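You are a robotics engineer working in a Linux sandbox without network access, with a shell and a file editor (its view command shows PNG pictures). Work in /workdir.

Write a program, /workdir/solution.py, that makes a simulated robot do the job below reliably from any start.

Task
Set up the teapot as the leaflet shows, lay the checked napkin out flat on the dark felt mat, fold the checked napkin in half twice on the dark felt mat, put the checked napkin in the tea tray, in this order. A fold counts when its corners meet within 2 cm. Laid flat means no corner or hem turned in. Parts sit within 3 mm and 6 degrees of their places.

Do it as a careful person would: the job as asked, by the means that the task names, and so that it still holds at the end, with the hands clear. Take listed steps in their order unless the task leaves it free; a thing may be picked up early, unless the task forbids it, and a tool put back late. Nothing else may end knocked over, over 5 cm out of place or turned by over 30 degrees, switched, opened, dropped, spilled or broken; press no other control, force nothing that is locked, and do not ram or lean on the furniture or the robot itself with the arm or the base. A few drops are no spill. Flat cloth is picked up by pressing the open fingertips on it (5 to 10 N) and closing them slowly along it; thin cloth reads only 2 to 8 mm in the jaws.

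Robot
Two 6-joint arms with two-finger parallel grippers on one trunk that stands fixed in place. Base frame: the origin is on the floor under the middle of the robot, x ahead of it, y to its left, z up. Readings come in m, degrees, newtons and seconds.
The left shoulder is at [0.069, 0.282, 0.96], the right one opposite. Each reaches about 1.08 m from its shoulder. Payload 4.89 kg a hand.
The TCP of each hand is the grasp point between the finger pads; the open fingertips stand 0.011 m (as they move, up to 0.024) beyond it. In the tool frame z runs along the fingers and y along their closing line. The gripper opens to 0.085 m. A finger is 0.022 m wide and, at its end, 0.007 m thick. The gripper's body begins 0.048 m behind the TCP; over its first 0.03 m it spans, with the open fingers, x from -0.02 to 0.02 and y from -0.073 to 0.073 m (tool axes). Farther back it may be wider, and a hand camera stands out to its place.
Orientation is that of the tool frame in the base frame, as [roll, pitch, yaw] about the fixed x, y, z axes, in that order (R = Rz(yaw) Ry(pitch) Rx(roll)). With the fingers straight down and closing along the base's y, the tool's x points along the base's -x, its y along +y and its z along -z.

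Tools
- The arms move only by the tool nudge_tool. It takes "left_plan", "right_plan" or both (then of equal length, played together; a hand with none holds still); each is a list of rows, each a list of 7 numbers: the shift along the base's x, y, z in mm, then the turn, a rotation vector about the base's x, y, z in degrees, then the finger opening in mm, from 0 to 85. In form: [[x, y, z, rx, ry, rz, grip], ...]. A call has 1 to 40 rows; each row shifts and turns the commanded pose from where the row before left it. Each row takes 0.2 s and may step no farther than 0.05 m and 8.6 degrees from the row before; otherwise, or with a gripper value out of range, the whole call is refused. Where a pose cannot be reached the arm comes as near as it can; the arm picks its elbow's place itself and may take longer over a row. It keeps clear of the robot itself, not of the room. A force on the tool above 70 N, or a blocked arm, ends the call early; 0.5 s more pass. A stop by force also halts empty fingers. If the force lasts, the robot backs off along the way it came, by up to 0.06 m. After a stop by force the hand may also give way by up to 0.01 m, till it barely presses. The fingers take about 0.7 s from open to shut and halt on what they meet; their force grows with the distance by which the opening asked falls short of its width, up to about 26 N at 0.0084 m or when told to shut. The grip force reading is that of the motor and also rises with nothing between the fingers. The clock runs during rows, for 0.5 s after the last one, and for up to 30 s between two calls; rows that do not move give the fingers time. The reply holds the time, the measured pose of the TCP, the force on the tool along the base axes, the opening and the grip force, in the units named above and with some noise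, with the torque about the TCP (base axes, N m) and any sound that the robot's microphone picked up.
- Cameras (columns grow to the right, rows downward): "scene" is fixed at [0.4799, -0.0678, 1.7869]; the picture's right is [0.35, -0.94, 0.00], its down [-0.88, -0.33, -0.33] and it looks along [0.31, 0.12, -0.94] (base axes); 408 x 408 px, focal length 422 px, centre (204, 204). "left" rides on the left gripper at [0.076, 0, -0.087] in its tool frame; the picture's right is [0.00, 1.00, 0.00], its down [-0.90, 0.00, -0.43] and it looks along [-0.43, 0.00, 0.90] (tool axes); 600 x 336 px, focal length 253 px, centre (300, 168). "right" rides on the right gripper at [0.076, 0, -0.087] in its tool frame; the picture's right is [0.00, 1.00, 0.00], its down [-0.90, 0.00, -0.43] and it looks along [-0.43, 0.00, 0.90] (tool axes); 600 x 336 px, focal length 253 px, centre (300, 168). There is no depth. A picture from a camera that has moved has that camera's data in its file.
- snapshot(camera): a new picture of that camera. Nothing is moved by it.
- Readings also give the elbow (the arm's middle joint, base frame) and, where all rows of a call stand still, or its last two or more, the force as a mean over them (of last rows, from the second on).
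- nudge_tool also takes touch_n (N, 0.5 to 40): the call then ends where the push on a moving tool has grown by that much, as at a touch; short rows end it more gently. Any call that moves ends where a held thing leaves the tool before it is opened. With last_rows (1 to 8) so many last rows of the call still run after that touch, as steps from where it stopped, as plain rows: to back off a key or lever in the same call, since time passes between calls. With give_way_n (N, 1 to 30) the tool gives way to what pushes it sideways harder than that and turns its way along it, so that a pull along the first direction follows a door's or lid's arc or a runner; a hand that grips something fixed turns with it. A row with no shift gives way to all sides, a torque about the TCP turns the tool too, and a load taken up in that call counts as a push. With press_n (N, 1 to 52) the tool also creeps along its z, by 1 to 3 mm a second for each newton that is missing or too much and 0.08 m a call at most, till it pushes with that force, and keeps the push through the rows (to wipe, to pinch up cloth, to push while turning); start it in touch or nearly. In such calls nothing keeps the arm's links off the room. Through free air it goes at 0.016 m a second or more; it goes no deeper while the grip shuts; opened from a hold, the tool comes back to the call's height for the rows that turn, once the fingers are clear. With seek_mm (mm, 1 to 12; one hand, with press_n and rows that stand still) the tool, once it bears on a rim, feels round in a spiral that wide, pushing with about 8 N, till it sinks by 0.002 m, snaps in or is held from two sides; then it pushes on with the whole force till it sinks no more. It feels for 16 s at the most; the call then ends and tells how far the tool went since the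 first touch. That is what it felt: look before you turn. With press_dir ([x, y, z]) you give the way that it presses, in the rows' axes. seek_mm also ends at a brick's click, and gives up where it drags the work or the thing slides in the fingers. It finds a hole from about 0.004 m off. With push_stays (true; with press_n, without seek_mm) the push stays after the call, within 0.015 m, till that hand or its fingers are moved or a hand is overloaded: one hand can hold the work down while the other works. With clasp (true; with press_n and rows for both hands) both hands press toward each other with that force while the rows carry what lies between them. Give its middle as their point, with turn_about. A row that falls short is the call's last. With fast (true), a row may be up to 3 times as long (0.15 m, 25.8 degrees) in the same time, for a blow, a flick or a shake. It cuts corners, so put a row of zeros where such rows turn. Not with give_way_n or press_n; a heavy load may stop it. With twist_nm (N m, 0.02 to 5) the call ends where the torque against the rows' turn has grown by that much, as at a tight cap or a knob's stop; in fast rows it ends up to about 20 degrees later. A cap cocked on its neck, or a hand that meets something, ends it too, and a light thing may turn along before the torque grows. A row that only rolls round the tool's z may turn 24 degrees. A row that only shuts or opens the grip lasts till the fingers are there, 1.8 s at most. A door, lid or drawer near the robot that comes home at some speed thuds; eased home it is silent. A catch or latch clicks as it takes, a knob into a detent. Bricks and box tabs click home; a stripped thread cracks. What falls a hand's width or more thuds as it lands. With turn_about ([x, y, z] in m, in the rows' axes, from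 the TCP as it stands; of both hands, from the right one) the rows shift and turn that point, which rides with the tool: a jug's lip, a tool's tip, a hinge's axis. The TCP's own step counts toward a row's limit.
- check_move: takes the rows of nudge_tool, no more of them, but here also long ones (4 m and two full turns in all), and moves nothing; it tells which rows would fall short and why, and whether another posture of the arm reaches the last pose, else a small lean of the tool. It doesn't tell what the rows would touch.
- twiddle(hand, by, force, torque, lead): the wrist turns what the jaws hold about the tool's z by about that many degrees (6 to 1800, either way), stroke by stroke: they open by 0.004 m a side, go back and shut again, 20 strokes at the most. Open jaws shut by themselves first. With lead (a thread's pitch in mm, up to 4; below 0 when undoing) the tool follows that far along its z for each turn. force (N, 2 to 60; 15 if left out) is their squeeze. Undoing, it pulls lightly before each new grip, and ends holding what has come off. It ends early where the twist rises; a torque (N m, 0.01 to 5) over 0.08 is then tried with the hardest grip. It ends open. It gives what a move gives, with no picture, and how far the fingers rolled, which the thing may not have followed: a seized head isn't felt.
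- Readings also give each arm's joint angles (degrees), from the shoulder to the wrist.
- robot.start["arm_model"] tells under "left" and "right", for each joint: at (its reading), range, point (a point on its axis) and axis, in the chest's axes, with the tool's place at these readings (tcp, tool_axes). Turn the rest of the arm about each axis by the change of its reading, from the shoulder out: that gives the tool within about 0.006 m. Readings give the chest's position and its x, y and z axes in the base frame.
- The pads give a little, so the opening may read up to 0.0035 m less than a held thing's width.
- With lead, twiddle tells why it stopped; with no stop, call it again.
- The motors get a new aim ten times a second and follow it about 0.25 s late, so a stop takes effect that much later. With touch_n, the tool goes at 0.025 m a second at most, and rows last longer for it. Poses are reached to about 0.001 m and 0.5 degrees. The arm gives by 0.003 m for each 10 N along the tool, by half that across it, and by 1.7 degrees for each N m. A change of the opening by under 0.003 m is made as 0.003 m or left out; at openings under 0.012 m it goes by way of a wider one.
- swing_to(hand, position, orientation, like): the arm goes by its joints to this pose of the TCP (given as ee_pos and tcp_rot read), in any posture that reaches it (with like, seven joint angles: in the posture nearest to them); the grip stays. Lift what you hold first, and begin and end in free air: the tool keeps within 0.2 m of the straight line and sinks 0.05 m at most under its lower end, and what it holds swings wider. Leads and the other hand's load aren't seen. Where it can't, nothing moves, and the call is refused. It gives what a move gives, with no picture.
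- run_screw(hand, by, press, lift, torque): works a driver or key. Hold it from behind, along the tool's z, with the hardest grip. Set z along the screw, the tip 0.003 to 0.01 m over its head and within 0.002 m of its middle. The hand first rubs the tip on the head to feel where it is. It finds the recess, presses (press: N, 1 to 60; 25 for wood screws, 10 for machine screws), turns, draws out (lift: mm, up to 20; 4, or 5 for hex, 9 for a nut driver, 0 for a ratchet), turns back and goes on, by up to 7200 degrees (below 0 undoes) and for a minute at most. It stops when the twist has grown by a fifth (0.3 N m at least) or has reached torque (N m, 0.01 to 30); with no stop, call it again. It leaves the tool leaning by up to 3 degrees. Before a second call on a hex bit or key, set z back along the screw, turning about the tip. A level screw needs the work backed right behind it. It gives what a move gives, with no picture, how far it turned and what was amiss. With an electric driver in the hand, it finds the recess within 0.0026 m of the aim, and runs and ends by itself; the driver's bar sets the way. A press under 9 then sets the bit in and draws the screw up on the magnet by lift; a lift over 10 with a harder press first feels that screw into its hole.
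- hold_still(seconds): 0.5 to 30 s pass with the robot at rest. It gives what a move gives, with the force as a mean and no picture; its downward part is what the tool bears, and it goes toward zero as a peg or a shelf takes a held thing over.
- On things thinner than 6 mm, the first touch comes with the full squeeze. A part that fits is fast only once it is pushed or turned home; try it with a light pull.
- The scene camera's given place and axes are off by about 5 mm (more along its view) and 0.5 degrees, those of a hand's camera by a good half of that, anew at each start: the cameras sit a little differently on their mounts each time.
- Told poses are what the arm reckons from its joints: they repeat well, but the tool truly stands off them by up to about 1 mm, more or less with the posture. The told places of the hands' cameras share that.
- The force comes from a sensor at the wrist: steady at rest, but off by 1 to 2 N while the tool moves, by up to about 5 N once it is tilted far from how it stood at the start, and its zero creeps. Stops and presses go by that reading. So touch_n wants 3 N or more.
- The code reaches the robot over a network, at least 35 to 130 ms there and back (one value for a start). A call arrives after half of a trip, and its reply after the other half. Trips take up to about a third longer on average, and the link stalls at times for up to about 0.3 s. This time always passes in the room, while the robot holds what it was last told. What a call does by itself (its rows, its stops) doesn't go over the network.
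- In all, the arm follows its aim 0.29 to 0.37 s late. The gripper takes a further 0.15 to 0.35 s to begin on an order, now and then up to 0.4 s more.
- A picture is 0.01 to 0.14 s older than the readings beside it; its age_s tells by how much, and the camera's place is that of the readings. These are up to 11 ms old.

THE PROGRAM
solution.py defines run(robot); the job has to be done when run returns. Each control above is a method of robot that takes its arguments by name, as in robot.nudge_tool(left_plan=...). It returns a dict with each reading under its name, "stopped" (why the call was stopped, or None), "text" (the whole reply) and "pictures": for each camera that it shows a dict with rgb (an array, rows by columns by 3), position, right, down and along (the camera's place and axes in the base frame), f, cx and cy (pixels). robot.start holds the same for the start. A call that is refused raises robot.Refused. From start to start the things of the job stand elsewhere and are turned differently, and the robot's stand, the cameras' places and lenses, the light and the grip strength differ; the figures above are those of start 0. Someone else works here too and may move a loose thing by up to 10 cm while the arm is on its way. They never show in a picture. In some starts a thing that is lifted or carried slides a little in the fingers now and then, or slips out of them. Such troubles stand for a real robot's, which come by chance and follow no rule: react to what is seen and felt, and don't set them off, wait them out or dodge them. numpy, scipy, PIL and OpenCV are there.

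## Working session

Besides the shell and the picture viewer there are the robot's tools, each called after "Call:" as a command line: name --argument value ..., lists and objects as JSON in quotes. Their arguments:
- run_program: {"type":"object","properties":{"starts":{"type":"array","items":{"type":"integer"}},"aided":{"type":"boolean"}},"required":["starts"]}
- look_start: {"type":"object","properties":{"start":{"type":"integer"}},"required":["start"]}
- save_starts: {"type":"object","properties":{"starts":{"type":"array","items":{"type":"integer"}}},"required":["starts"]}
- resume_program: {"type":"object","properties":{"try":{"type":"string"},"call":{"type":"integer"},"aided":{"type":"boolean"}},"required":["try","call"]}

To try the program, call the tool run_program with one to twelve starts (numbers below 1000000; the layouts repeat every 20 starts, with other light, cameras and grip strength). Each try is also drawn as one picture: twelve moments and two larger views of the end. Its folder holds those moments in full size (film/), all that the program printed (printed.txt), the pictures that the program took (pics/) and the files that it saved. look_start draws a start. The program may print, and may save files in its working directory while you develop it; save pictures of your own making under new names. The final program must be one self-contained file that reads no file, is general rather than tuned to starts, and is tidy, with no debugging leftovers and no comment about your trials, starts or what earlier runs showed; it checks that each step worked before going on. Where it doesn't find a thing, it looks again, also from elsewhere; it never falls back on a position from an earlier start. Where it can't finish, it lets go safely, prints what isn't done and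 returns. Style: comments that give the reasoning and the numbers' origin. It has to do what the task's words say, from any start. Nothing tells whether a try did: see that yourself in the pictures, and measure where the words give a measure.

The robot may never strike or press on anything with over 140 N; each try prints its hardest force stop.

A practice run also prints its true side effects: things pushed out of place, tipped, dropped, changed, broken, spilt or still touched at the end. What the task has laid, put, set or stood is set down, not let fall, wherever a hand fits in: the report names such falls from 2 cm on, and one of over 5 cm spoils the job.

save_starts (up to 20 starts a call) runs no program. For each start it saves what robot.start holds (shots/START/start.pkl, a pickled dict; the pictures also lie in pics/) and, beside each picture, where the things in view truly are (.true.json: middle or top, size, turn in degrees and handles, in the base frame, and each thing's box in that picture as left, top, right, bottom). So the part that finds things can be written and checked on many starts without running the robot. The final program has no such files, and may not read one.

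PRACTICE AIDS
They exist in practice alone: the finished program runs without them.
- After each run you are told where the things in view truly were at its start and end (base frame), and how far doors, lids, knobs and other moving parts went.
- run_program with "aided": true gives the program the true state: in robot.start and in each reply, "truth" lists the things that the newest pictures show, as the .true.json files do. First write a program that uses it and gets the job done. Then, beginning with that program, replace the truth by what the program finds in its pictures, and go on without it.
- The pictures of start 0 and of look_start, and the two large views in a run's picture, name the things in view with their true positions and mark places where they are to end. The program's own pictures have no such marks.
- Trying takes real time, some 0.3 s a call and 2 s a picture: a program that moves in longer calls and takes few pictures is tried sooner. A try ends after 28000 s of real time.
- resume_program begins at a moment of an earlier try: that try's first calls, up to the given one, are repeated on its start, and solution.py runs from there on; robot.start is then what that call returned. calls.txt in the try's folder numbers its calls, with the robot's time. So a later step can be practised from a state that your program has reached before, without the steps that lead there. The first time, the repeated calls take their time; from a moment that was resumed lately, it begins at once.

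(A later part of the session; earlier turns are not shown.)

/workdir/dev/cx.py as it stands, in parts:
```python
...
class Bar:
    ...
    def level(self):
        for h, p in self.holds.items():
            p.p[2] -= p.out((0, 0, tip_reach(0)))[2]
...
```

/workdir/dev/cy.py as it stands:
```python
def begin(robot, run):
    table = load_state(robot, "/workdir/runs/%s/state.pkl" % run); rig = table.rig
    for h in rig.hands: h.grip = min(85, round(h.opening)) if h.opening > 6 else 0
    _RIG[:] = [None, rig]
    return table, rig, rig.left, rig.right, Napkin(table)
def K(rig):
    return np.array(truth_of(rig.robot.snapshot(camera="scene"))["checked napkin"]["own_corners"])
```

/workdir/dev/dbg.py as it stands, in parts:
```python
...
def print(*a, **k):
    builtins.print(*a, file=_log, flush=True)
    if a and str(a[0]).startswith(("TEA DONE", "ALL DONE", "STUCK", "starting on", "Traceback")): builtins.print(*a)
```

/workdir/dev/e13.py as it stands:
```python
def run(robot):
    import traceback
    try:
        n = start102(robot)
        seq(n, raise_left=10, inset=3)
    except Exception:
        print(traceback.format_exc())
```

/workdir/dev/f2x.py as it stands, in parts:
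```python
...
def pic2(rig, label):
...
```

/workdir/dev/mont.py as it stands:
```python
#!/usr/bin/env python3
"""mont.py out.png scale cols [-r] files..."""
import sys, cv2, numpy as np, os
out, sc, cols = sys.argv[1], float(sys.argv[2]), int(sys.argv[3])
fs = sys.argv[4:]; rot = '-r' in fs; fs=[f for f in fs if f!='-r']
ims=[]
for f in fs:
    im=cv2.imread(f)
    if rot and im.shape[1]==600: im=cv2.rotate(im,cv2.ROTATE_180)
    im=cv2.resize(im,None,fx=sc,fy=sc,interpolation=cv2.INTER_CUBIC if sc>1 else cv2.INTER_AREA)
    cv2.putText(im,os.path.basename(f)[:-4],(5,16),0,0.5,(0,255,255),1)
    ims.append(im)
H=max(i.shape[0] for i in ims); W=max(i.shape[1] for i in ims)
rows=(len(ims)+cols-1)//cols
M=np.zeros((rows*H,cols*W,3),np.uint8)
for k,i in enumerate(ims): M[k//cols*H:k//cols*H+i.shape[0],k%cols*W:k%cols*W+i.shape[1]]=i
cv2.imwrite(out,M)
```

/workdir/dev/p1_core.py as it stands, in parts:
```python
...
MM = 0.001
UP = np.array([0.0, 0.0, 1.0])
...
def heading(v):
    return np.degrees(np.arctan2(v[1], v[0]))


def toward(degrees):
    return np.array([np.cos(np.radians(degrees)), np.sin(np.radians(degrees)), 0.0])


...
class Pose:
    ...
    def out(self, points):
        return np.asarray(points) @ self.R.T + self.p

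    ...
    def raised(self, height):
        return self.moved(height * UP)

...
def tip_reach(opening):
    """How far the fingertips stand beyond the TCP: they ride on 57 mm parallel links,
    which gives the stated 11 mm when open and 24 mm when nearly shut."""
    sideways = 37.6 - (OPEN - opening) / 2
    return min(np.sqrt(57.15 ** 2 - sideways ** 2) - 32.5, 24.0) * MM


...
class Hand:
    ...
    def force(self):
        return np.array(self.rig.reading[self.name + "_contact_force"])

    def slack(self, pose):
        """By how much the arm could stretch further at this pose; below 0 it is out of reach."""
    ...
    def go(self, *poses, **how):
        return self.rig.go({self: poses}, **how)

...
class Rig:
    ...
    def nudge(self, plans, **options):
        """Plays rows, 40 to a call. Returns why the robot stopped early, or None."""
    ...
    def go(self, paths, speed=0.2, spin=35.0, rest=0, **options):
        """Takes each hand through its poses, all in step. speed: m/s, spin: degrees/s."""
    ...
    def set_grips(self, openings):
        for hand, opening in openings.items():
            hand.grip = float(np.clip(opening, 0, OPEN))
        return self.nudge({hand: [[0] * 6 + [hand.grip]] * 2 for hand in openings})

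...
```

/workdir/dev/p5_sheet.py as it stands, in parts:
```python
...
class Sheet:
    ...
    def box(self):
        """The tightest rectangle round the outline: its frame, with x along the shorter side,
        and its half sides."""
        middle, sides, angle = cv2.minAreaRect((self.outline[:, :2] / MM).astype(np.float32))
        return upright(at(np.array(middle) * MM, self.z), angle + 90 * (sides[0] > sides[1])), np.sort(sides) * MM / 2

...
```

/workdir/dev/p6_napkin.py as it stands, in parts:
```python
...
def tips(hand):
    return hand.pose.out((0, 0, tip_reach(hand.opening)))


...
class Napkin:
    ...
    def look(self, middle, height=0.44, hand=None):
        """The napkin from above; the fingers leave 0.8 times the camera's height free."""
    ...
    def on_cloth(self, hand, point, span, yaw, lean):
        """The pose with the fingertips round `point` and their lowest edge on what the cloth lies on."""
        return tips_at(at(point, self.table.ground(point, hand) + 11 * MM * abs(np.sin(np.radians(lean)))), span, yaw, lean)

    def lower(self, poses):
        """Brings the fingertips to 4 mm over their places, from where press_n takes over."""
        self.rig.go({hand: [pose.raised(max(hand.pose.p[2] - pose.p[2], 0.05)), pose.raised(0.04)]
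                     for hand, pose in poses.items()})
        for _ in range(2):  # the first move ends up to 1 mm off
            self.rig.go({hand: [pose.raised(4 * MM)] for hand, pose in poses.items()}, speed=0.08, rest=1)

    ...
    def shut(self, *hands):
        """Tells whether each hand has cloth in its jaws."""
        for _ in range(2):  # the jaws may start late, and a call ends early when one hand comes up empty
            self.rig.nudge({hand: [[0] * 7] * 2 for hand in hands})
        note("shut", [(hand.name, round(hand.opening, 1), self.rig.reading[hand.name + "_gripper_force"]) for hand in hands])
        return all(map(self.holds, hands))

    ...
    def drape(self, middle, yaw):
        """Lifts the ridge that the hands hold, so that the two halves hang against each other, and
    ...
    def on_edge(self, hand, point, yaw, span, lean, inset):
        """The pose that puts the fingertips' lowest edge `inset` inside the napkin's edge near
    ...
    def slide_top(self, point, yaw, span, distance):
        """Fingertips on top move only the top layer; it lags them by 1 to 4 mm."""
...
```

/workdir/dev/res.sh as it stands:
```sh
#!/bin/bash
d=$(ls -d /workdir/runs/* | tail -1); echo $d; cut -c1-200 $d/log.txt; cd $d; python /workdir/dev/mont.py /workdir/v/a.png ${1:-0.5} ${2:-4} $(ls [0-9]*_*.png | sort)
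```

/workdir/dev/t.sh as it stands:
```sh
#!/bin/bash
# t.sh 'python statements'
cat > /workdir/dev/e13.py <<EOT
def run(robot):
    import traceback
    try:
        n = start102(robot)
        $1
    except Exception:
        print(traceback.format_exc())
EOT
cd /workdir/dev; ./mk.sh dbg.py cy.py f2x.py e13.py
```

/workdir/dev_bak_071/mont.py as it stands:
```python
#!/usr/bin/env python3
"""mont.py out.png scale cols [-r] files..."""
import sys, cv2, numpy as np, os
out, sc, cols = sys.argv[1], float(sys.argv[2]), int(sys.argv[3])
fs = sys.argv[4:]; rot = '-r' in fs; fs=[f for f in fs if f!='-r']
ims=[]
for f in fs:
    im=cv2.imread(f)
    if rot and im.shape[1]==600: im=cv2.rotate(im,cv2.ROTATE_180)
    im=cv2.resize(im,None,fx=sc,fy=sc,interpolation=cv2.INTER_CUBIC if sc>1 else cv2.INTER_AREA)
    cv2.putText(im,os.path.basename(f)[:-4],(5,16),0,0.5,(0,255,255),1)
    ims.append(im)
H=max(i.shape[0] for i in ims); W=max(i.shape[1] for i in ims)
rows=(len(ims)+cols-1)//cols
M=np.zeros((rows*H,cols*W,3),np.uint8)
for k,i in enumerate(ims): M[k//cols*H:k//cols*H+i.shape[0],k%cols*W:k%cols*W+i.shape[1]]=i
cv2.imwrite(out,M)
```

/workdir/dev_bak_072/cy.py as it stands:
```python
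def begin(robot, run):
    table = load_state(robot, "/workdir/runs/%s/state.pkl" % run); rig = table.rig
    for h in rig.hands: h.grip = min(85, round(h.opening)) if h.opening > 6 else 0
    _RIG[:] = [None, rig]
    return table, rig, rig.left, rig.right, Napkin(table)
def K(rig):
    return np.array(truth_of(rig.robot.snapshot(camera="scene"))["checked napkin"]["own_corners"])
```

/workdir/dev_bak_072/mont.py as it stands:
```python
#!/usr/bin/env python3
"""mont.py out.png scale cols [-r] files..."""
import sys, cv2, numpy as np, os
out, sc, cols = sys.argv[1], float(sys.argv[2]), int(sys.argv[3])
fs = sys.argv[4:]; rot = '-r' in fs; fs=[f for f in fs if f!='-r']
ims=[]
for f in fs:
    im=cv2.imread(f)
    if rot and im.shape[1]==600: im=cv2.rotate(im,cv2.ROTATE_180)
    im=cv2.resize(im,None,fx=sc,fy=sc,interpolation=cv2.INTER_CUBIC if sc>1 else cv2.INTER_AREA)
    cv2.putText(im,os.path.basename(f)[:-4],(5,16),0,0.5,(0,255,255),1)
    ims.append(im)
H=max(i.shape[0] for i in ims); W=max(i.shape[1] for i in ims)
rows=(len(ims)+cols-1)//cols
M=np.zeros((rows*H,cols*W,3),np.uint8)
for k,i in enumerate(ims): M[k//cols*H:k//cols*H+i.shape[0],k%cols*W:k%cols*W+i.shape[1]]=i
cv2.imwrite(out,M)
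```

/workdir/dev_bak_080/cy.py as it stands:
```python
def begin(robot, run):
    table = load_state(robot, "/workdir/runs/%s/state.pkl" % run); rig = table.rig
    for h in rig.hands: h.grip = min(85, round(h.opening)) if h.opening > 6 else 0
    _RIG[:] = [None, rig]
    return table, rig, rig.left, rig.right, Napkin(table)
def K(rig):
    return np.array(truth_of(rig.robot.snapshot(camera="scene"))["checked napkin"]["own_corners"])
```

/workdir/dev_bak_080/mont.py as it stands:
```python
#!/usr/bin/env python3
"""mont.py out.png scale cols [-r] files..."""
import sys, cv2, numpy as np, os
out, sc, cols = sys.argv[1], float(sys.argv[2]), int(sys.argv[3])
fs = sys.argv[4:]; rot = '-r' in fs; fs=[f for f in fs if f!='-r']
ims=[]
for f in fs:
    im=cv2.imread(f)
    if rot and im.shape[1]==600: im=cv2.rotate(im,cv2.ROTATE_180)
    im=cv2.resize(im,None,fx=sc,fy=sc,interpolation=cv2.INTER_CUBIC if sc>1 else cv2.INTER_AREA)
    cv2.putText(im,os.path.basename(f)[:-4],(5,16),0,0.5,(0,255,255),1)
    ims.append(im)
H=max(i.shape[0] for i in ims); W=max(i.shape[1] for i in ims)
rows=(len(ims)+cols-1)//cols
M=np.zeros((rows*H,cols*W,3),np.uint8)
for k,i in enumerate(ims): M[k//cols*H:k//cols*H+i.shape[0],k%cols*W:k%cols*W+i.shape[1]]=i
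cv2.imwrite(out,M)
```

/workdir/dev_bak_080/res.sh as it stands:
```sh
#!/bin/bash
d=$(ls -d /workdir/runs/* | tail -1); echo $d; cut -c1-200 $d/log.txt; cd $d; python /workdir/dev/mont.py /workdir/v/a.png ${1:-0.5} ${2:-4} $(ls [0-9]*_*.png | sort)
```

```bash
cd /workdir/dev; sed -n 1,260p p1_core.py
```

```text
import itertools

import cv2
import numpy as np
from scipy import ndimage
from scipy.interpolate import CubicSpline
from scipy.spatial.transform import Rotation

MM = 0.001
UP = np.array([0.0, 0.0, 1.0])
ROW_S = 0.2                  # duration of one row of nudge_tool
OPEN = 85.0                  # widest opening, mm
TABLE = 0.74                 # a standard table's height; a first guess that the hands' cameras refine


class Stuck(Exception):
    """A step that could not be done; the message says which."""


# ---------------------------------------------------------------- geometry

def unit(v):
    v = np.asarray(v, float)
    return v / (np.linalg.norm(v, axis=-1, keepdims=True) + 1e-12)


def wrap(degrees, period=360.0):
    return (degrees + period / 2) % period - period / 2


def ramp(value, none, full):
    return np.clip((value - none) / (full - none), 0, 1)


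def heading(v):
    return np.degrees(np.arctan2(v[1], v[0]))


def toward(degrees):
    return np.array([np.cos(np.radians(degrees)), np.sin(np.radians(degrees)), 0.0])


def at(xy, z):
    return np.array([xy[0], xy[1], z], float)


def apart(a, b):
    """Distance as seen from above."""
    return float(np.hypot(a[0] - b[0], a[1] - b[1]))


def turned(degrees):
    return Rotation.from_rotvec(np.asarray(degrees, float), degrees=True).as_matrix()


def turn_of(R):
    return Rotation.from_matrix(R).as_rotvec(degrees=True)


class Pose:
    """A rigid frame: origin p and axes R (columns)."""

    def __init__(self, p, R=None):
        self.p = np.array(p, float)
        self.R = np.eye(3) if R is None else R

    def __matmul__(self, other):
        return Pose(self.out(other.p), self.R @ other.R)

    def inverse(self):
        return Pose(-self.p @ self.R, self.R.T)

    def out(self, points):
        return np.asarray(points) @ self.R.T + self.p

    def into(self, points):
        return (np.asarray(points) - self.p) @ self.R

    def moved(self, shift):
        return Pose(self.p + shift, self.R)

    def raised(self, height):
        return self.moved(height * UP)

    @property
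    def yaw(self):
        return heading(self.R[:, 0])

    @property
    def tilt(self):
        return np.degrees(np.arccos(np.clip(self.R[2, 2], -1, 1)))


def shifts_within(*limits, step=1.0):
    """A grid of shifts up to these limits along x, y and z (mm), the smallest first."""
    grid = np.array(list(itertools.product(*(np.arange(-limit, limit + step / 2, step) for limit in limits))))
    return grid[np.argsort(np.linalg.norm(grid, axis=1))] * MM


def upright(p, yaw=0.0):
    return Pose(p, turned(yaw * UP))


FINGERS_DOWN = np.diag([-1.0, 1.0, -1.0])


def tool(p, yaw=0.0, lean=0.0, side=0.0):
    """Tool pose whose camera faces `yaw` and whose fingertips swing `lean` degrees that way.

    Leaning keeps the pads upright; `side` swings the fingertips to the left of `yaw`.
    """
    return Pose(p, turned(yaw * UP) @ turned([0, -lean, 0]) @ turned([side, 0, 0]) @ FINGERS_DOWN)


def yaw_and_swing(pose):
    """Splits a tool's orientation into a roll about the vertical and a swing away from it."""
    x, y, z, w = Rotation.from_matrix(pose.R @ FINGERS_DOWN).as_quat()
    yaw = wrap(2 * np.degrees(np.arctan2(z, w)))
    return yaw, turn_of(pose.R @ FINGERS_DOWN @ turned(-yaw * UP))


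def between(a, b, shares):
    """Tool poses from a to b. The roll never passes 180 degrees, where the wrist has its stop."""
    (yaw_a, swing_a), (yaw_b, swing_b) = yaw_and_swing(a), yaw_and_swing(b)
    return [Pose(a.p + s * (b.p - a.p), turned(swing_a + s * (swing_b - swing_a))
                 @ turned((yaw_a + s * (yaw_b - yaw_a)) * UP) @ FINGERS_DOWN) for s in shares]


def swept_angle(a, b):
    (yaw_a, swing_a), (yaw_b, swing_b) = yaw_and_swing(a), yaw_and_swing(b)
    return np.hypot(yaw_b - yaw_a, np.linalg.norm(swing_b - swing_a))


def tip_reach(opening):
    """How far the fingertips stand beyond the TCP: they ride on 57 mm parallel links,
    which gives the stated 11 mm when open and 24 mm when nearly shut."""
    sideways = 37.6 - (OPEN - opening) / 2
    return min(np.sqrt(57.15 ** 2 - sideways ** 2) - 32.5, 24.0) * MM


def tips_at(point, opening, yaw=0.0, lean=0.0, side=0.0):
    """Tool pose that has the middle between the fingertips at `point`."""
    pose = tool(point, yaw, lean, side)
    return pose.moved(-tip_reach(opening) * pose.R[:, 2])


# The gripper as boxes in the tool frame: (half x, inner y, outer y, from, to), in mm, with y
# counted from the pad's face and the last two from the fingertip back. Measured in the hand
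# camera's pictures: pad, its backing, inner link, outer link.
FINGER_BOXES = np.array([(11, 0, 7, 0, 38), (8, 0, 13, 8, 40), (20, -4, 16, 36, 70), (18, 0, 33, 42, 75)]) * MM
BODY_BOXES = np.array([((-20, -40, -80), (20, 40, -48)),        # knuckles, as stated
                       ((-42, -45, -200), (42, 45, -78)),       # housing and wrist
                       ((55, -24, -125), (105, 24, -72))]) * MM  # camera, with a margin


def gripper_boxes(opening):
    half, tip = opening * MM / 2, tip_reach(opening)
    boxes = []
    for x, inner, outer, start, end in FINGER_BOXES:
        boxes.append([(-x, half + inner, tip - end), (x, half + outer, tip - start)])
        boxes.append([(-x, -half - outer, tip - end), (x, -half - inner, tip - start)])
    return np.concatenate([boxes, BODY_BOXES])


def gripper_points(opening):
    """Points all over the gripper, for clearance checks."""
    grid = np.array(list(itertools.product((0, 0.5, 1), repeat=3)))
    return np.concatenate([low + grid * (high - low) for low, high in gripper_boxes(opening)])


# ---------------------------------------------------------------- pictures

# The hand camera in the tool frame; columns: right, down, along.
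CAMERA = Pose([0.07645, 0.0, -0.087], np.array([[0, 1, 0], [-0.90259, 0, -0.4305], [-0.4305, 0, 0.90259]]).T)


def told_pose(picture):
    u, _, vt = np.linalg.svd(np.array([picture["right"], picture["down"], picture["along"]], float).T)
    return Pose(picture["position"], u @ vt)


class View:
    """A picture with the pose of its camera and, for a hand's camera, of the gripper in it."""

    def __init__(self, picture, camera, gripper=None, opening=OPEN, cast=(0.0, 0.0)):
        self.rgb, self.cast = np.asarray(picture["rgb"]), cast
        self.smooth = cv2.GaussianBlur(self.rgb.astype(np.float32), (0, 0), 0.7)
        self.camera, self.gripper, self.opening = camera, gripper, opening
        self.f = picture["f"]
        self.centre = np.array([picture["cx"], picture["cy"]]) - 0.5
        self.size = np.array(self.rgb.shape[1::-1])
        self.cache = {}

    def pixel(self, points):
        q = self.camera.into(points)
        return q[..., :2] / np.maximum(q[..., 2:], 1e-3) * self.f + self.centre

    def ray(self, pixels):
        flat = (np.asarray(pixels, float) - self.centre) / self.f
        return unit(np.concatenate([flat, np.ones_like(flat[..., :1])], -1) @ self.camera.R.T)

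    def on_level(self, pixels, z):
        ray = self.ray(pixels)
        return self.camera.p + ray * (z - self.camera.p[2]) / np.minimum(ray[..., 2:], -1e-3)

    def sample(self, image, pixels):
        """Values of `image` between its pixels; `pixels` has the shape (m, n, 2)."""
        pixels = np.clip(pixels, -9, 9999).astype(np.float32)
        return np.concatenate([cv2.remap(image, part[..., 0], part[..., 1], cv2.INTER_LINEAR,
                                         borderMode=cv2.BORDER_REPLICATE)
                               for part in np.split(pixels, range(30000, len(pixels), 30000))])

    def tint(self):
        """Per pixel log(red / green) and log(blue / green), less the camera's colour cast."""
        log = np.log(self.smooth + 4)
        return log[..., 0] - log[..., 1] - self.cast[0], log[..., 2] - log[..., 1] - self.cast[1]

    def hidden(self):
        """The pixels that the hand's own fingers cover, and the picture's border."""
        if "hidden" not in self.cache:
            mask = np.pad(np.zeros(self.size[::-1] - 2, np.uint8), 1, constant_values=1)
            if self.gripper is not None:
                for box in gripper_boxes(self.opening)[:-2]:
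                    corners = self.pixel(self.gripper.out(list(itertools.product(*box.T))))
                    cv2.fillConvexPoly(mask, cv2.convexHull(corners.round().astype(np.int32)), 1)
            self.cache["hidden"] = mask > 0
        return self.cache["hidden"]

    def colour(self, name):
        """0 to 1 per pixel: how well it fits the named colour; 0.5 where the fingers are.

        Tints against the felt's grey: glaze (-0.36, 0.18), amber glass (0.3, -0.45),
        tray (0.21, -0.35), table (-0.15, -0.2), wax (0.05, -0.1).
        """
        if name not in self.cache:
            red, blue = self.tint()
            light = self.smooth.mean(2)
            if name == "blue":
                fit = ramp(blue - red, 0.12, 0.25)
            elif name == "warm":
                fit = ramp(red - blue, 0.25, 0.4)
            elif name == "green":
                fit = ramp(np.minimum(-red, -blue), 0.04, 0.1)
            elif name == "grey":
                fit = ramp(np.hypot(red, blue), 0.22, 0.13)
            elif name == "felt":  # lenient, as it is asked before the cast is known
                fit = ramp(light, 120, 95) * ramp(blue - red, 0.52, 0.4) * ramp(blue, -0.12, -0.07)
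            elif name == "white":
                fit = ramp(self.smooth.min(2), 135, 175) * ramp(np.hypot(red, blue), 0.32, 0.22)
            else:  # "line": lighter than both its sides and under 12 mm wide
                width = int(self.f * 6 * MM / (self.camera.p[2] - TABLE)) * 2 + 3
                ground = cv2.morphologyEx(light, cv2.MORPH_OPEN, np.ones((width, width)))
                fit = ramp(light / (ground + 1), 1.08, 1.3) * ramp(np.abs(red - blue), 0.25, 0.15)
            self.cache[name] = np.where(self.hidden(), 0.5, fit).astype(np.float32)
        return self.cache[name]

    def shows(self, points):
        """Which points lie in the picture and not behind the hand's own fingers."""
        pixels = self.pixel(points)
        shown = np.all((pixels > 2) & (pixels < self.size - 3), axis=-1)
```

```bash
cd /workdir/dev; cat >> f2x.py <<'EOT'
def duo2(n, back=9, span=48, lean=22, inset=2.5, lean2=5, inset2=4, h=3, linset=1.3, llean=17, press=5, shift=5, low=17, label="t", regrip=0):
    L, R, rig = n.left, n.right, n.rig
    print("==", label, dict(back=back, span=span, lean=lean, inset=inset, lean2=lean2, inset2=inset2, h=h, press=press, low=low))
    sheet = n.look(n.mat.p + (-0.02, 0.02, 0), 0.36, R)
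    frame, half = sheet.box()
    across = frame.R[:, 0] * np.sign(frame.R[:, 0] @ toward(n.slant)); yaw = heading(across)
    fold, hem = frame.p - half[0] * across, frame.p + half[0] * across
    if back: n.slide_top(fold + 0.035 * across, yaw, 70, -back * MM)
    fold += shift * MM * np.cross(UP, across)
    poses = {R: n.on_edge(R, fold, yaw, span, lean, inset * MM), L: n.on_edge(L, hem, heading(-across), span, llean, linset * MM)}
    rig.set_grips({k: span for k in poses}); n.lower(poses)
    P = dict(press_n=press, press_dir=[0, 0, -1]); z = [0] * 6
    rig.nudge({k: [z + [span]] * 6 for k in poses}, push_stays=True, **P); pic2(rig, label + "down")
    widths = np.linspace(span, low, int((span - low) / 4) + 1); m = len(widths) // 2
    rig.nudge({k: [z + [span]] * 2 + [z + [w] for w in widths[1:m + 1]] + [z + [widths[m]]] for k in poses}, push_stays=True, **P); pic2(rig, label + "half")
    rig.nudge({k: [z + [widths[m]]] + [z + [w] for w in widths[m + 1:]] + [z + [low]] * 3 for k in poses}, **P); pic2(rig, label + "low")
    for k in poses: k.grip = low
    rig.nudge({k: [[0, 0, 4, 0, 0, 0, low], z + [low]] for k in poses})
    edge = poses[R].out((0, 0, tip_reach(span))) - (inset * MM + 11 * MM * np.cos(np.radians(lean))) * across
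    R.go(n.on_cloth(R, edge + (inset2 * MM + 11 * MM * np.cos(np.radians(lean2))) * across, low, yaw, lean2).raised(h * MM), speed=0.03, rest=1)
    pic2(rig, label + "moved")
    for k in poses: k.grip = 0
    ok = n.shut(*poses); pic2(rig, label + "shut")
    if ok:
        middle = n.mat.p - (0, 0.045 + 0.3 * n.mat.p[1], 0)
        n.drape(middle, 0); n.look(middle, 0.29)
EOT
./t.sh 'duo2(n)'
```

```text
2347 ../solution.py
```

Call:
resume_program --try "082_start102" --call 309 --aided true

```text
start 102: the program ran to its end; ended at 681 s after 50 calls; force stops 0; side effects: none; picture: runs/089_start102/film.png
truly, at the start (base frame, m): tealight glass middle [0.927, -0.132, 0.749], turned 135.0 degrees; tealight middle [0.686, -0.18, 0.751], turned -68.0 degrees; warmer cross middle [0.661, -0.021, 0.75], turned 125.0 degrees; teapot middle [0.962, -0.008, 0.781], turned 20.0 degrees; tea infuser middle [0.807, -0.158, 0.773], turned 4.0 degrees; teapot lid middle [0.793, -0.004, 0.759], turned -169.0 degrees; checked napkin middle [0.885, 0.279, 0.758], its own corners [[0.853, 0.394, 0.741], [0.839, 0.276, 0.743], [0.888, 0.16, 0.741], [0.915, 0.322, 0.741]], 32% lying open; dark felt mat top [0.828, -0.03, 0.743], turned 180.0 degrees; tea tray top [0.843, -0.36, 0.746], turned 180.0 degrees; tea tray middle [0.843, -0.36, 0.752], turned -90.0 degrees; tea warmer middle [0.971, -0.36, 0.768], turned -90.0 degrees
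truly, at the end (base frame, m): tealight glass middle [0.971, -0.36, 0.758], turned 120.0 degrees; tealight middle [0.97, -0.36, 0.764], turned -99.0 degrees; warmer cross middle [0.97, -0.36, 0.789], turned 90.0 degrees; teapot middle [0.971, -0.36, 0.834], turned -89.0 degrees; tea infuser middle [0.972, -0.361, 0.852], turned -12.0 degrees; teapot lid middle [0.973, -0.361, 0.891], turned 166.0 degrees; checked napkin middle [0.835, -0.07, 0.746], its own corners [[0.905, -0.008, 0.744], [0.907, -0.011, 0.744], [0.898, -0.004, 0.751], [0.896, -0.007, 0.744]], 26% lying open; dark felt mat top [0.828, -0.03, 0.743], turned 180.0 degrees; tea tray top [0.843, -0.36, 0.746], turned 180.0 degrees; tea tray middle [0.843, -0.36, 0.752], turned -90.0 degrees; tea set leaflet middle [1.184, -0.063, 0.873], turned -90.0 degrees; tea warmer middle [0.971, -0.36, 0.768], turned -90.0 degrees
```

```bash
cd /workdir/dev; ./res.sh 1 5 | grep -v close
```

```text
/workdir/runs/089_start102
== t {'back': 9, 'span': 48, 'lean': 22, 'inset': 2.5, 'lean2': 5, 'inset2': 4, 'h': 3, 'press': 5, 'low': 17}
01look t 615.5 open 0.53 top 0.753 K [[741, 133, 746], [960, -37, 744], [962, -42, 749], [745, 129, 746]] near 7.0 all 282.0
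edge right [0.5865 1.6944 2.6162]
edge left [-2.1965 -1.6691 -1.3114]
4 tdown w 48.1 48.5 top 0.753 [[741, 133, 746], [959, -38, 744], [959, -43, 749], [747, 127, 747]] [-0.5  0.2  5. ] D 280.0
5 thalf w 30.0 30.8 top 0.757 [[749, 129, 746], [953, -33, 744], [954, -42, 751], [755, 123, 746]] [-0.3 -0.8  4.5] D 267.0
6 tlow w 16.7 16.7 top 0.765 [[753, 125, 745], [950, -32, 744], [950, -40, 749], [758, 119, 746]] [-0.4 -0.7  5.5] D 257.0
7 tmoved w 16.7 16.3 top 0.765 [[753, 125, 746], [950, -32, 744], [950, -40, 748], [758, 119, 746]] [ 0.  -0.8 -0.2] D 257.0
shut [('right', 2.1, 23.5), ('left', 2.5, 35.4)]
8 tshut w 2.1 2.5 top 0.768 [[763, 126, 745], [945, -34, 744], [944, -35, 747], [767, 120, 746]] [ 0.1 -0.6  1.2] D 242.0
09drape t 663.7 open 0.09 K [[959, -6, 750], [961, -13, 751], [981, -1, 764], [958, -10, 757]] tips [[952, -11, 878], [952, -123, 879]] w [2.5, 2.1]
10look t 680.9 open 0.26 top 0.763 K [[905, -8, 744], [907, -11, 744], [898, -4, 751], [896, -7, 744]] near 8.0 all 13.0
```

View /workdir/v/a.png

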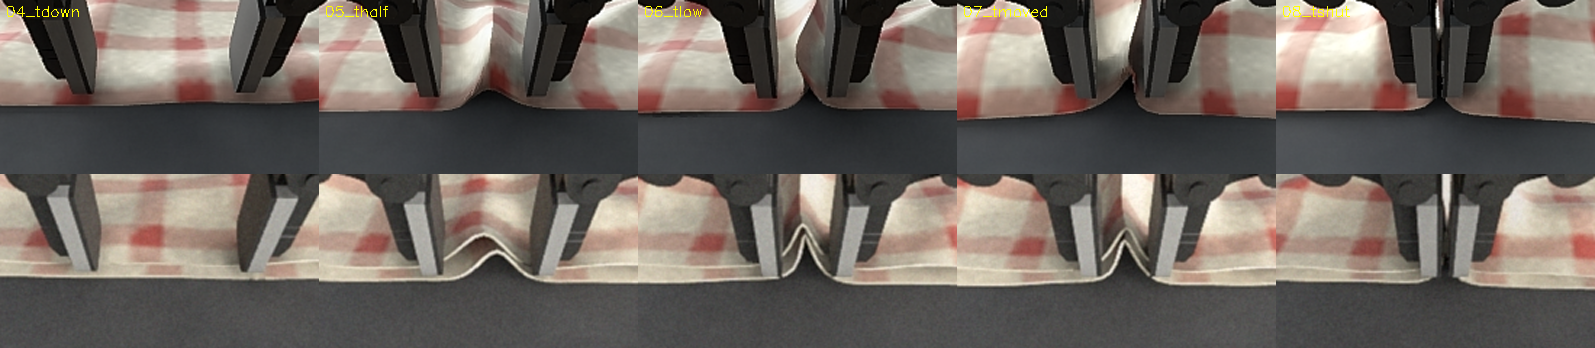

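```bash
cd /workdir/dev; cat >> f2x.py <<'EOT'
def duo3(n, back=9, span=48, r=(20, 3, 3, 8), l=(28, 1.5, 12, 3), h=2.5, press=5, shift=5, low=17, label="t"):
    L, R, rig = n.left, n.right, n.rig
    print("==", label, dict(back=back, span=span, r=r, l=l, h=h, press=press, low=low))
    sheet = n.look(n.mat.p + (-0.02, 0.02, 0), 0.36, R)
    frame, half = sheet.box()
    across = frame.R[:, 0] * np.sign(frame.R[:, 0] @ toward(n.slant)); yaw = heading(across)
    fold, hem = frame.p - half[0] * across, frame.p + half[0] * across
    if back: n.slide_top(fold + 0.035 * across, yaw, 70, -back * MM)
    fold += shift * MM * np.cross(UP, across)
    par = {R: (fold, across, *r), L: (hem, -across, *l)}
    poses = {k: n.on_edge(k, p, heading(d), span, lean, inset * MM) for k, (p, d, lean, inset, _, _) in par.items()}
    print("slack", [k.slack(p) for k, p in poses.items()])
    rig.set_grips({k: span for k in poses}); n.lower(poses)
    P = dict(press_n=press, press_dir=[0, 0, -1]); z = [0] * 6
    rig.nudge({k: [z + [span]] * 6 for k in poses}, push_stays=True, **P); pic2(rig, label + "down")
    widths = np.linspace(span, low, int((span - low) / 4) + 1); m = len(widths) // 2
    rig.nudge({k: [z + [span]] * 2 + [z + [w] for w in widths[1:m + 1]] + [z + [widths[m]]] for k in poses}, push_stays=True, **P); pic2(rig, label + "half")
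    rig.nudge({k: [z + [widths[m]]] + [z + [w] for w in widths[m + 1:]] + [z + [low]] * 3 for k in poses}, **P); pic2(rig, label + "low")
    for k in poses: k.grip = low
    rig.nudge({k: [[0, 0, 3.5, 0, 0, 0, low], z + [low]] for k in poses})
    goal = {}
    for k, (p, d, lean, inset, lean2, inset2) in par.items():
        edge = poses[k].out((0, 0, tip_reach(span))) - (inset * MM + 11 * MM * np.cos(np.radians(lean))) * d
        goal[k] = [n.on_cloth(k, edge + (inset2 * MM + 11 * MM * np.cos(np.radians(lean2))) * d, low, heading(d), lean2).raised(h * MM)]
    rig.go(goal, speed=0.03, rest=1)
    pic2(rig, label + "moved")
    for k in poses: k.grip = 0
    ok = n.shut(*poses); pic2(rig, label + "shut")
    if ok:
        middle = n.mat.p - (0, 0.045 + 0.3 * n.mat.p[1], 0)
        n.drape(middle, 0); n.look(middle, 0.29)
EOT
./t.sh 'duo3(n)'; sed -n 300,420p p1_core.py
```

```text
2378 ../solution.py
        nx, ny = normals[..., 0], normals[..., 1]
        lead = (tensor[..., 0] - tensor[..., 2]) * (nx * nx - ny * ny) + 2 * tensor[..., 1] * nx * ny
        return np.maximum(lead, 0)


def segments(ends, count):
    """Points and tangents spread over straight edges given by their ends."""
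    a, b = ends[:, None, 0], ends[:, None, 1]
    points = a + (np.arange(count)[:, None] + 0.5) / count * (b - a)
    return points.reshape(-1, 3), np.repeat(unit(b - a)[:, 0], count, axis=0)


def fit_pose(view, outline, pose, spread, reaches):
    """Moves a model until its edges lie on the picture's.

    outline(pose) gives the visible edge points and tangents in the model's frame. `spread`
    says how far the pose may be off (3 shifts in mm, 3 turns in degrees; 0 pins it).
    Returns the pose and the share of the edge that was found within a pixel.
    """
    spread = np.asarray(spread, float) * [MM, MM, MM, 1, 1, 1]
    free = np.flatnonzero(spread)

    def posed(x):
        change = np.zeros(6)
        change[free] = x * spread[free]
        return Pose(pose.p + change[:3], turned(change[3:]) @ pose.R)

    x, share = np.zeros(len(free)), 0.0
    for reach in reaches:
        now = posed(x)
        points, tangents = outline(now)
        if len(points) < 12:
            return now, 0.0
        edges, normals, found = view.edges_near(now.out(points), tangents @ now.R.T, reach)

        def gaps(x):
            return ((view.pixel(posed(x).out(points)) - edges) * normals).sum(1)

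        gap = gaps(x)
        slope = np.stack([(gaps(x + 0.01 * e) - gap) / 0.01 for e in np.eye(len(x))], 1)
        step = np.zeros(len(x))
        for _ in range(6):
            # Neighbouring points err alike, so each counts as if it were 1.5 pixels off.
            weight = found / (1 + ((gap + slope @ step) / (reach / 3)) ** 2) / 1.5 ** 2
            step = -np.linalg.solve(slope.T @ (slope * weight[:, None]) + np.eye(len(x)), slope.T @ (weight * gap) + x)
        x = x + step
        share = np.mean(found & (np.abs(gap + slope @ step) < 1.0))
    return posed(x), share


# Edges of the open right-hand finger in the tool frame (mm), measured with a camera that
# had been calibrated from many viewpoints. The other finger is their mirror image.
FINGER_EDGES = np.array([
    [(11.5, 48.9, -25), (11.5, 48.9, 3)], [(11.3, 44.0, -25), (11.3, 44.0, 3)],
    [(-10.8, 42.65, -25), (-10.8, 42.65, 5)], [(5, 42.2, 9.5), (-6, 42.2, 9.5)],
    [(11, 48.2, -26.7), (11, 44.6, -26.7)], [(11.2, 48.0, 7.2), (11.2, 44.0, 7.2)],
    [(17.5, 66.7, -54), (17.5, 67.9, -44.6)], [(6.4, 66.1, -32.4), (6.4, 61, -30.6)],
    [(7.9, 55.4, -22), (7.9, 55.4, -12)]]) * MM


def camera_on_tool(pictures):
    """Where a hand's camera truly sits, from the open fingers in its pictures.

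    The told mount is some 3 mm off, and the parts fit with 1 mm to spare. The mean of
    several pictures keeps the fingers sharp and washes the background out.
    """
    mean = dict(pictures[0], rgb=np.mean([p["rgb"] for p in pictures], axis=0))
    view = View(mean, Pose(np.zeros(3)))
    points, tangents = segments(np.concatenate([FINGER_EDGES, FINGER_EDGES * [1, -1, 1]]), 10)
    told = CAMERA.inverse()
    shifts = shifts_within(8, 8, 13.6, step=0.8)
    pixels, normals = view.normals(told.out(points) + shifts[:, None], tangents @ told.R.T)
    rough = told.moved(shifts[view.edge_strength(pixels, normals, 1.0).mean(1).argmax()])
    pose, share = fit_pose(view, lambda _: (points, tangents), rough, (3, 3, 3, 0.4, 0.4, 0.4), (2.5, 2, 1.5, 1.5))
    return pose.inverse(), share


# ---------------------------------------------------------------- the arms

class Hand:
    """One arm: its readings, what it can reach, its moves and its camera."""

    def __init__(self, rig, name):
        self.rig, self.name = rig, name
        self.side = 1 if name == "left" else -1
        self.grip = OPEN
        self.mount, self.cast = CAMERA, (0.0, 0.0)
        start = rig.reading
        # The camera's told place and the tool's differ by a steady fraction of a millimetre.
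        # Everything is measured through the camera, so its version is the one to go by.
        self.bias = (told_pose(start["pictures"][name]) @ CAMERA.inverse()).p - start[name + "_ee_pos"]
        model = start["arm_model"][name]
        point, axis = np.array(model["point"]), np.array(model["axis"])

        def span(a, b):
            return np.linalg.norm(np.cross(point[b] - point[a], axis[1]))

        self.base = point[0] + start["chest position"]
        self.upper, self.fore, self.wrist = span(1, 3), span(3, 4), abs((point[6] - point[5]) @ axis[5])
        self.inset = abs((point[5] - point[0]) @ axis[1])
        self.length = abs((model["tcp"] - point[5]) @ axis[6])

    @property
    def pose(self):
        reading = self.rig.reading
        return Pose(reading[self.name + "_ee_pos"] + self.bias,
                    Rotation.from_euler("xyz", reading[self.name + "_tcp_rot"], degrees=True).as_matrix())

    @property
    def opening(self):
        return self.rig.reading[self.name + "_grip_width"] / MM

    @property
    def force(self):
        return np.array(self.rig.reading[self.name + "_contact_force"])

    def slack(self, pose):
        """By how much the arm could stretch further at this pose; below 0 it is out of reach."""
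        fingers = pose.R[:, 2]
        wrist = pose.p - self.length * fingers - self.base
        azimuth = heading(wrist) + self.side * np.degrees(np.arcsin(self.inset / max(apart(wrist, (0, 0)), 0.2)))
```

Call:
resume_program --try "082_start102" --call 309 --aided true

```text
start 102: the program ran to its end; ended at 658 s after 38 calls; force stops 0; side effects: wj napkin is still touched; picture: runs/090_start102/film.png
truly, at the start (base frame, m): tealight glass middle [0.927, -0.132, 0.749], turned 135.0 degrees; tealight middle [0.686, -0.18, 0.751], turned -68.0 degrees; warmer cross middle [0.661, -0.021, 0.75], turned 125.0 degrees; teapot middle [0.962, -0.008, 0.781], turned 20.0 degrees; tea infuser middle [0.807, -0.158, 0.773], turned 4.0 degrees; teapot lid middle [0.793, -0.004, 0.759], turned -169.0 degrees; checked napkin middle [0.885, 0.279, 0.758], its own corners [[0.853, 0.394, 0.741], [0.839, 0.276, 0.743], [0.888, 0.16, 0.741], [0.915, 0.322, 0.741]], 32% lying open; dark felt mat top [0.828, -0.03, 0.743], turned 180.0 degrees; tea tray top [0.843, -0.36, 0.746], turned 180.0 degrees; tea tray middle [0.843, -0.36, 0.752], turned -90.0 degrees; tea warmer middle [0.971, -0.36, 0.768], turned -90.0 degrees
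truly, at the end (base frame, m): tealight glass middle [0.971, -0.36, 0.758], turned 120.0 degrees; warmer cross middle [0.97, -0.36, 0.789], turned 90.0 degrees; teapot middle [0.971, -0.36, 0.834], turned -89.0 degrees; tea infuser middle [0.972, -0.361, 0.852], turned -12.0 degrees; teapot lid middle [0.973, -0.361, 0.891], turned 166.0 degrees; checked napkin middle [0.807, -0.007, 0.745], its own corners [[0.747, 0.125, 0.745], [0.949, -0.048, 0.744], [0.945, -0.052, 0.751], [0.748, 0.119, 0.746]], 48% lying open; dark felt mat top [0.828, -0.03, 0.743], turned 180.0 degrees; tea tray top [0.843, -0.36, 0.746], turned 180.0 degrees; tea tray middle [0.843, -0.36, 0.752], turned -90.0 degrees; tea set leaflet middle [1.184, -0.063, 0.873], turned -90.0 degrees; tea warmer middle [0.971, -0.36, 0.768], turned -90.0 degrees
```

```bash
cd /workdir/dev; ./res.sh 1 5 | grep -v close
```

```text
/workdir/runs/090_start102
== t {'back': 9, 'span': 48, 'r': (20, 3, 3, 8), 'l': (28, 1.5, 12, 3), 'h': 2.5, 'press': 5, 'low': 17}
01look t 615.5 open 0.53 top 0.753 K [[741, 133, 746], [960, -37, 744], [962, -42, 749], [745, 129, 746]] near 7.0 all 282.0
edge right [0.1899 1.8842 2.357 ]
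edge left [-2.8817 -2.376  -1.6889]
slack [np.float64(0.2025783109426832), np.float64(0.012929223124462541)]
4 tdown w 48.1 48.5 top 0.753 [[741, 132, 746], [959, -38, 744], [958, -43, 749], [746, 127, 747]] [ 0.2 -0.2  4.5] D 279.0
5 thalf w 29.6 30.0 top 0.758 [[747, 128, 745], [955, -40, 744], [955, -47, 750], [753, 123, 746]] [-0.2  0.2  5.5] D 272.0
6 tlow w 16.7 16.0 top 0.762 [[754, 124, 745], [952, -43, 744], [951, -48, 748], [758, 117, 746]] [-0.1 -0.1  3.5] D 262.0
7 tmoved w 16.7 16.0 top 0.76 [[753, 127, 746], [952, -43, 744], [952, -48, 748], [754, 121, 746]] [-0.1 -0.9  0.6] D 265.0
shut [('right', 2.1, 22.1), ('left', 0.0, 28.8)]
8 tshut w 2.1 0.0 top 0.762 [[747, 125, 745], [949, -48, 744], [945, -52, 751], [748, 119, 746]] [ 0.1 -0.9  0.9] D 266.0
```

View /workdir/v/a.png

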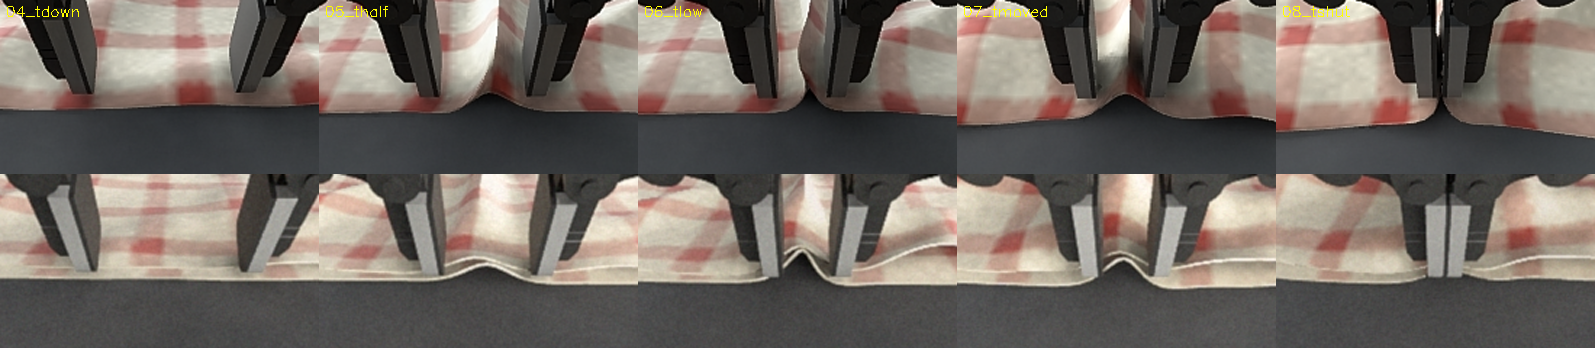

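```bash
cd /workdir/dev; cat >> f2x.py <<'EOT'
def duo4(n, back=9, span=48, r=(10, 4.5), l=(17, 1.5), press=5, shift=5, low=13, press2=2, label="t"):
    L, R, rig = n.left, n.right, n.rig
    print("==", label, dict(back=back, span=span, r=r, l=l, press=press, low=low))
    sheet = n.look(n.mat.p + (-0.02, 0.02, 0), 0.36, R)
    frame, half = sheet.box()
    across = frame.R[:, 0] * np.sign(frame.R[:, 0] @ toward(n.slant)); yaw = heading(across)
    fold, hem = frame.p - half[0] * across, frame.p + half[0] * across
    if back: n.slide_top(fold + 0.035 * across, yaw, 70, -back * MM)
    fold += shift * MM * np.cross(UP, across)
    par = {R: (fold, across, *r), L: (hem, -across, *l)}
    poses = {k: n.on_edge(k, p, heading(d), span, lean, inset * MM) for k, (p, d, lean, inset) in par.items()}
    rig.set_grips({k: span for k in poses}); n.lower(poses)
    P = dict(press_n=press, press_dir=[0, 0, -1]); z = [0] * 6
    def gf(): print("   gf", [rig.reading[k.name + "_gripper_force"] for k in poses], [round(tips(k)[2] / MM - n.table.level[k] / MM, 1) for k in poses], [k.force[2] for k in poses])
    widths = np.linspace(span, low, int((span - low) / 4) + 1)
    rig.nudge({k: [z + [span]] * 5 + [z + [w] for w in widths[1:]] + [z + [low]] * 3 for k in poses}, push_stays=True, **P); pic2(rig, label + "low"); gf()
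    for k in poses: k.grip = 0
    rig.nudge({k: [z + [low]] * 4 + [z + [0]] * 4 for k in poses}, press_n=press2, press_dir=[0, 0, -1]); pic2(rig, label + "stall"); gf()
    rig.nudge({k: [[0, 0, 4, 0, 0, 0, 0], z + [0]] for k in poses}); pic2(rig, label + "lift"); gf()
    ok = n.shut(*poses); pic2(rig, label + "shut"); gf()
    if ok:
        middle = n.mat.p - (0, 0.045 + 0.3 * n.mat.p[1], 0)
        n.drape(middle, 0); n.look(middle, 0.29)
EOT
./t.sh 'duo4(n)'; sed -n 420,496p p1_core.py
```

```text
2401 ../solution.py
        azimuth = heading(wrist) + self.side * np.degrees(np.arcsin(self.inset / max(apart(wrist, (0, 0)), 0.2)))
        across = toward(azimuth + 90)
        stretch = np.linalg.norm(wrist - (wrist @ across) * across - self.wrist * unit(np.cross(fingers, across)))
        if abs(yaw_and_swing(pose)[0] - azimuth) > 160:  # the last joint stops at 175 degrees
            return -1.0
        return self.upper + self.fore - stretch

    def reaches(self, *poses, spare=4 * MM):
        return all(self.slack(pose) > spare for pose in poses)

    def go(self, *poses, **how):
        return self.rig.go({self: poses}, **how)

    def settle(self, pose, within=0.3 * MM):
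        """A move ends up to 1 mm off; short moves after it take that out."""
        for _ in range(3):
            if np.linalg.norm(self.pose.p - pose.p) < within and swept_angle(self.pose, pose) < 0.3:
                break
            self.go(pose, speed=0.02, rest=1)

        self.rig.set_grips({self: opening})

    def picture(self):
        return self.rig.robot.snapshot(camera=self.name)["pictures"][self.name]

    def view(self, picture=None):
        picture = picture or self.picture()
        gripper = told_pose(picture) @ CAMERA.inverse()
        return View(picture, gripper @ self.mount, gripper, self.opening, self.cast)


def reachable(hand, poses):
    """The first of the poses that the hand reaches with 15 mm to spare, else the nearest."""
    return max(poses, key=lambda pose: min(hand.slack(pose), 15 * MM))


class Rig:
    """The robot: turns lists of tool poses into rows and keeps the newest readings."""

    def __init__(self, robot):
        self.robot, self.reading, self.cast = robot, robot.start, (0.0, 0.0)
        self.left, self.right = self.hands = Hand(self, "left"), Hand(self, "right")

    def nudge(self, plans, **options):
        """Plays rows, 40 to a call. Returns why the robot stopped early, or None."""
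        for first in range(0, len(next(iter(plans.values()))), 40):
            rows = {hand.name + "_plan": np.asarray(plan, float)[first:first + 40].tolist()
                    for hand, plan in plans.items()}
            self.reading = self.robot.nudge_tool(**rows, **options)
            if self.reading["stopped"]:
                return self.reading["stopped"]
        return None

    def go(self, paths, speed=0.2, spin=35.0, rest=0, **options):
        """Takes each hand through its poses, all in step. speed: m/s, spin: degrees/s."""
        paths = {hand: [hand.pose, *poses] for hand, poses in paths.items()}
        seconds = np.max([[max(np.linalg.norm(b.p - a.p) / speed, swept_angle(a, b) / spin)
                           for a, b in zip(poses, poses[1:])] for poses in paths.values()], axis=0)
        clock = np.r_[0, np.cumsum(seconds + 1e-6)]
        ticks = np.interp(np.linspace(0, clock[-1], int(np.ceil(clock[-1] / ROW_S)) + 1), clock, range(len(clock)))
        plans = {}
        for hand, poses in paths.items():
            legs = np.minimum(ticks.astype(int), len(poses) - 2)
            stops = [between(poses[leg], poses[leg + 1], [tick - leg])[0] for leg, tick in zip(legs, ticks)]
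            plans[hand] = [[*(b.p - a.p) / MM, *turn_of(b.R @ a.R.T), hand.grip] for a, b in zip(stops, stops[1:])]
            plans[hand] += [[0] * 6 + [hand.grip]] * rest
        return self.nudge(plans, **options)

    def set_grips(self, openings):
        for hand, opening in openings.items():
            hand.grip = float(np.clip(opening, 0, OPEN))
        return self.nudge({hand: [[0] * 6 + [hand.grip]] * 2 for hand in openings})

    def scene(self):
        picture = self.robot.snapshot(camera="scene")["pictures"]["scene"]
        return View(picture, told_pose(picture), cast=self.cast)
```

Call:
resume_program --try "082_start102" --call 309 --aided true

```text
start 102: the program ran to its end; ended at 683 s after 46 calls; force stops 0; side effects: none; picture: runs/091_start102/film.png
truly, at the start (base frame, m): tealight glass middle [0.927, -0.132, 0.749], turned 135.0 degrees; tealight middle [0.686, -0.18, 0.751], turned -68.0 degrees; warmer cross middle [0.661, -0.021, 0.75], turned 125.0 degrees; teapot middle [0.962, -0.008, 0.781], turned 20.0 degrees; tea infuser middle [0.807, -0.158, 0.773], turned 4.0 degrees; teapot lid middle [0.793, -0.004, 0.759], turned -169.0 degrees; checked napkin middle [0.885, 0.279, 0.758], its own corners [[0.853, 0.394, 0.741], [0.839, 0.276, 0.743], [0.888, 0.16, 0.741], [0.915, 0.322, 0.741]], 32% lying open; dark felt mat top [0.828, -0.03, 0.743], turned 180.0 degrees; tea tray top [0.843, -0.36, 0.746], turned 180.0 degrees; tea tray middle [0.843, -0.36, 0.752], turned -90.0 degrees; tea warmer middle [0.971, -0.36, 0.768], turned -90.0 degrees
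truly, at the end (base frame, m): tealight glass middle [0.971, -0.36, 0.758], turned 120.0 degrees; tealight middle [0.97, -0.36, 0.764], turned -99.0 degrees; warmer cross middle [0.97, -0.36, 0.789], turned 90.0 degrees; teapot middle [0.971, -0.36, 0.834], turned -89.0 degrees; tea infuser middle [0.972, -0.361, 0.852], turned -12.0 degrees; teapot lid middle [0.973, -0.361, 0.891], turned 166.0 degrees; checked napkin middle [0.85, -0.093, 0.753], its own corners [[0.901, -0.034, 0.744], [0.922, -0.132, 0.744], [0.896, -0.001, 0.749], [0.902, -0.014, 0.744]], 30% lying open; dark felt mat top [0.828, -0.03, 0.743], turned 180.0 degrees; tea tray top [0.843, -0.36, 0.746], turned 180.0 degrees; tea tray middle [0.843, -0.36, 0.752], turned -90.0 degrees; tea set leaflet middle [1.184, -0.063, 0.873], turned -90.0 degrees; tea warmer middle [0.971, -0.36, 0.768], turned -90.0 degrees
```

```bash
cd /workdir/dev; ./res.sh 1 5 | grep -v close
```

```text
/workdir/runs/091_start102
== t {'back': 9, 'span': 48, 'r': (10, 4.5), 'l': (17, 1.5), 'press': 5, 'low': 13}
01look t 615.5 open 0.53 top 0.753 K [[741, 133, 746], [960, -37, 744], [962, -42, 749], [745, 129, 746]] near 7.0 all 282.0
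edge right [-0.2988  0.7142  1.662 ]
edge left [-2.043  -1.4447 -0.6561]
4 tlow w 13.1 12.3 top 0.766 [[755, 124, 745], [950, -39, 744], [947, -42, 748], [759, 117, 746]] [-0.7 -1.   6.3] D 254.0
   gf [1.8, 1.3] [np.float64(2.9), np.float64(3.8)] [np.float64(6.3), np.float64(5.4)]
5 tstall w 2.1 1.5 top 0.765 [[763, 124, 745], [948, -38, 744], [944, -37, 748], [765, 118, 746]] [ 0.2 -0.1  3. ] D 246.0
   gf [4.5, 35.3] [np.float64(2.7), np.float64(3.2)] [np.float64(3.0), np.float64(2.1)]
6 tlift w 2.1 1.5 top 0.768 [[763, 124, 745], [948, -38, 744], [943, -36, 748], [765, 118, 746]] [ 0.2 -0.1  0.5] D 246.0
   gf [3.9, 35.3] [np.float64(5.8), np.float64(6.5)] [np.float64(0.5), np.float64(-0.4)]
shut [('right', 2.1, 4.3), ('left', 1.5, 35.8)]
7 tshut w 2.1 1.5 top 0.768 [[763, 124, 745], [948, -38, 744], [943, -36, 748], [765, 118, 746]] [-0.2 -0.2  0.5] D 246.0
   gf [4.3, 35.8] [np.float64(5.8), np.float64(6.6)] [np.float64(0.5), np.float64(-0.4)]
08drape t 666.0 open 0.16 K [[902, -33, 744], [922, -132, 744], [984, -1, 766], [938, -16, 757]] tips [[953, -11, 878], [953, -123, 879]] w [1.5, 2.1]
09look t 683.1 open 0.3 top 0.777 K [[901, -34, 744], [922, -132, 744], [896, -1, 749], [902, -14, 744]] near 100.0 all 134.0
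```

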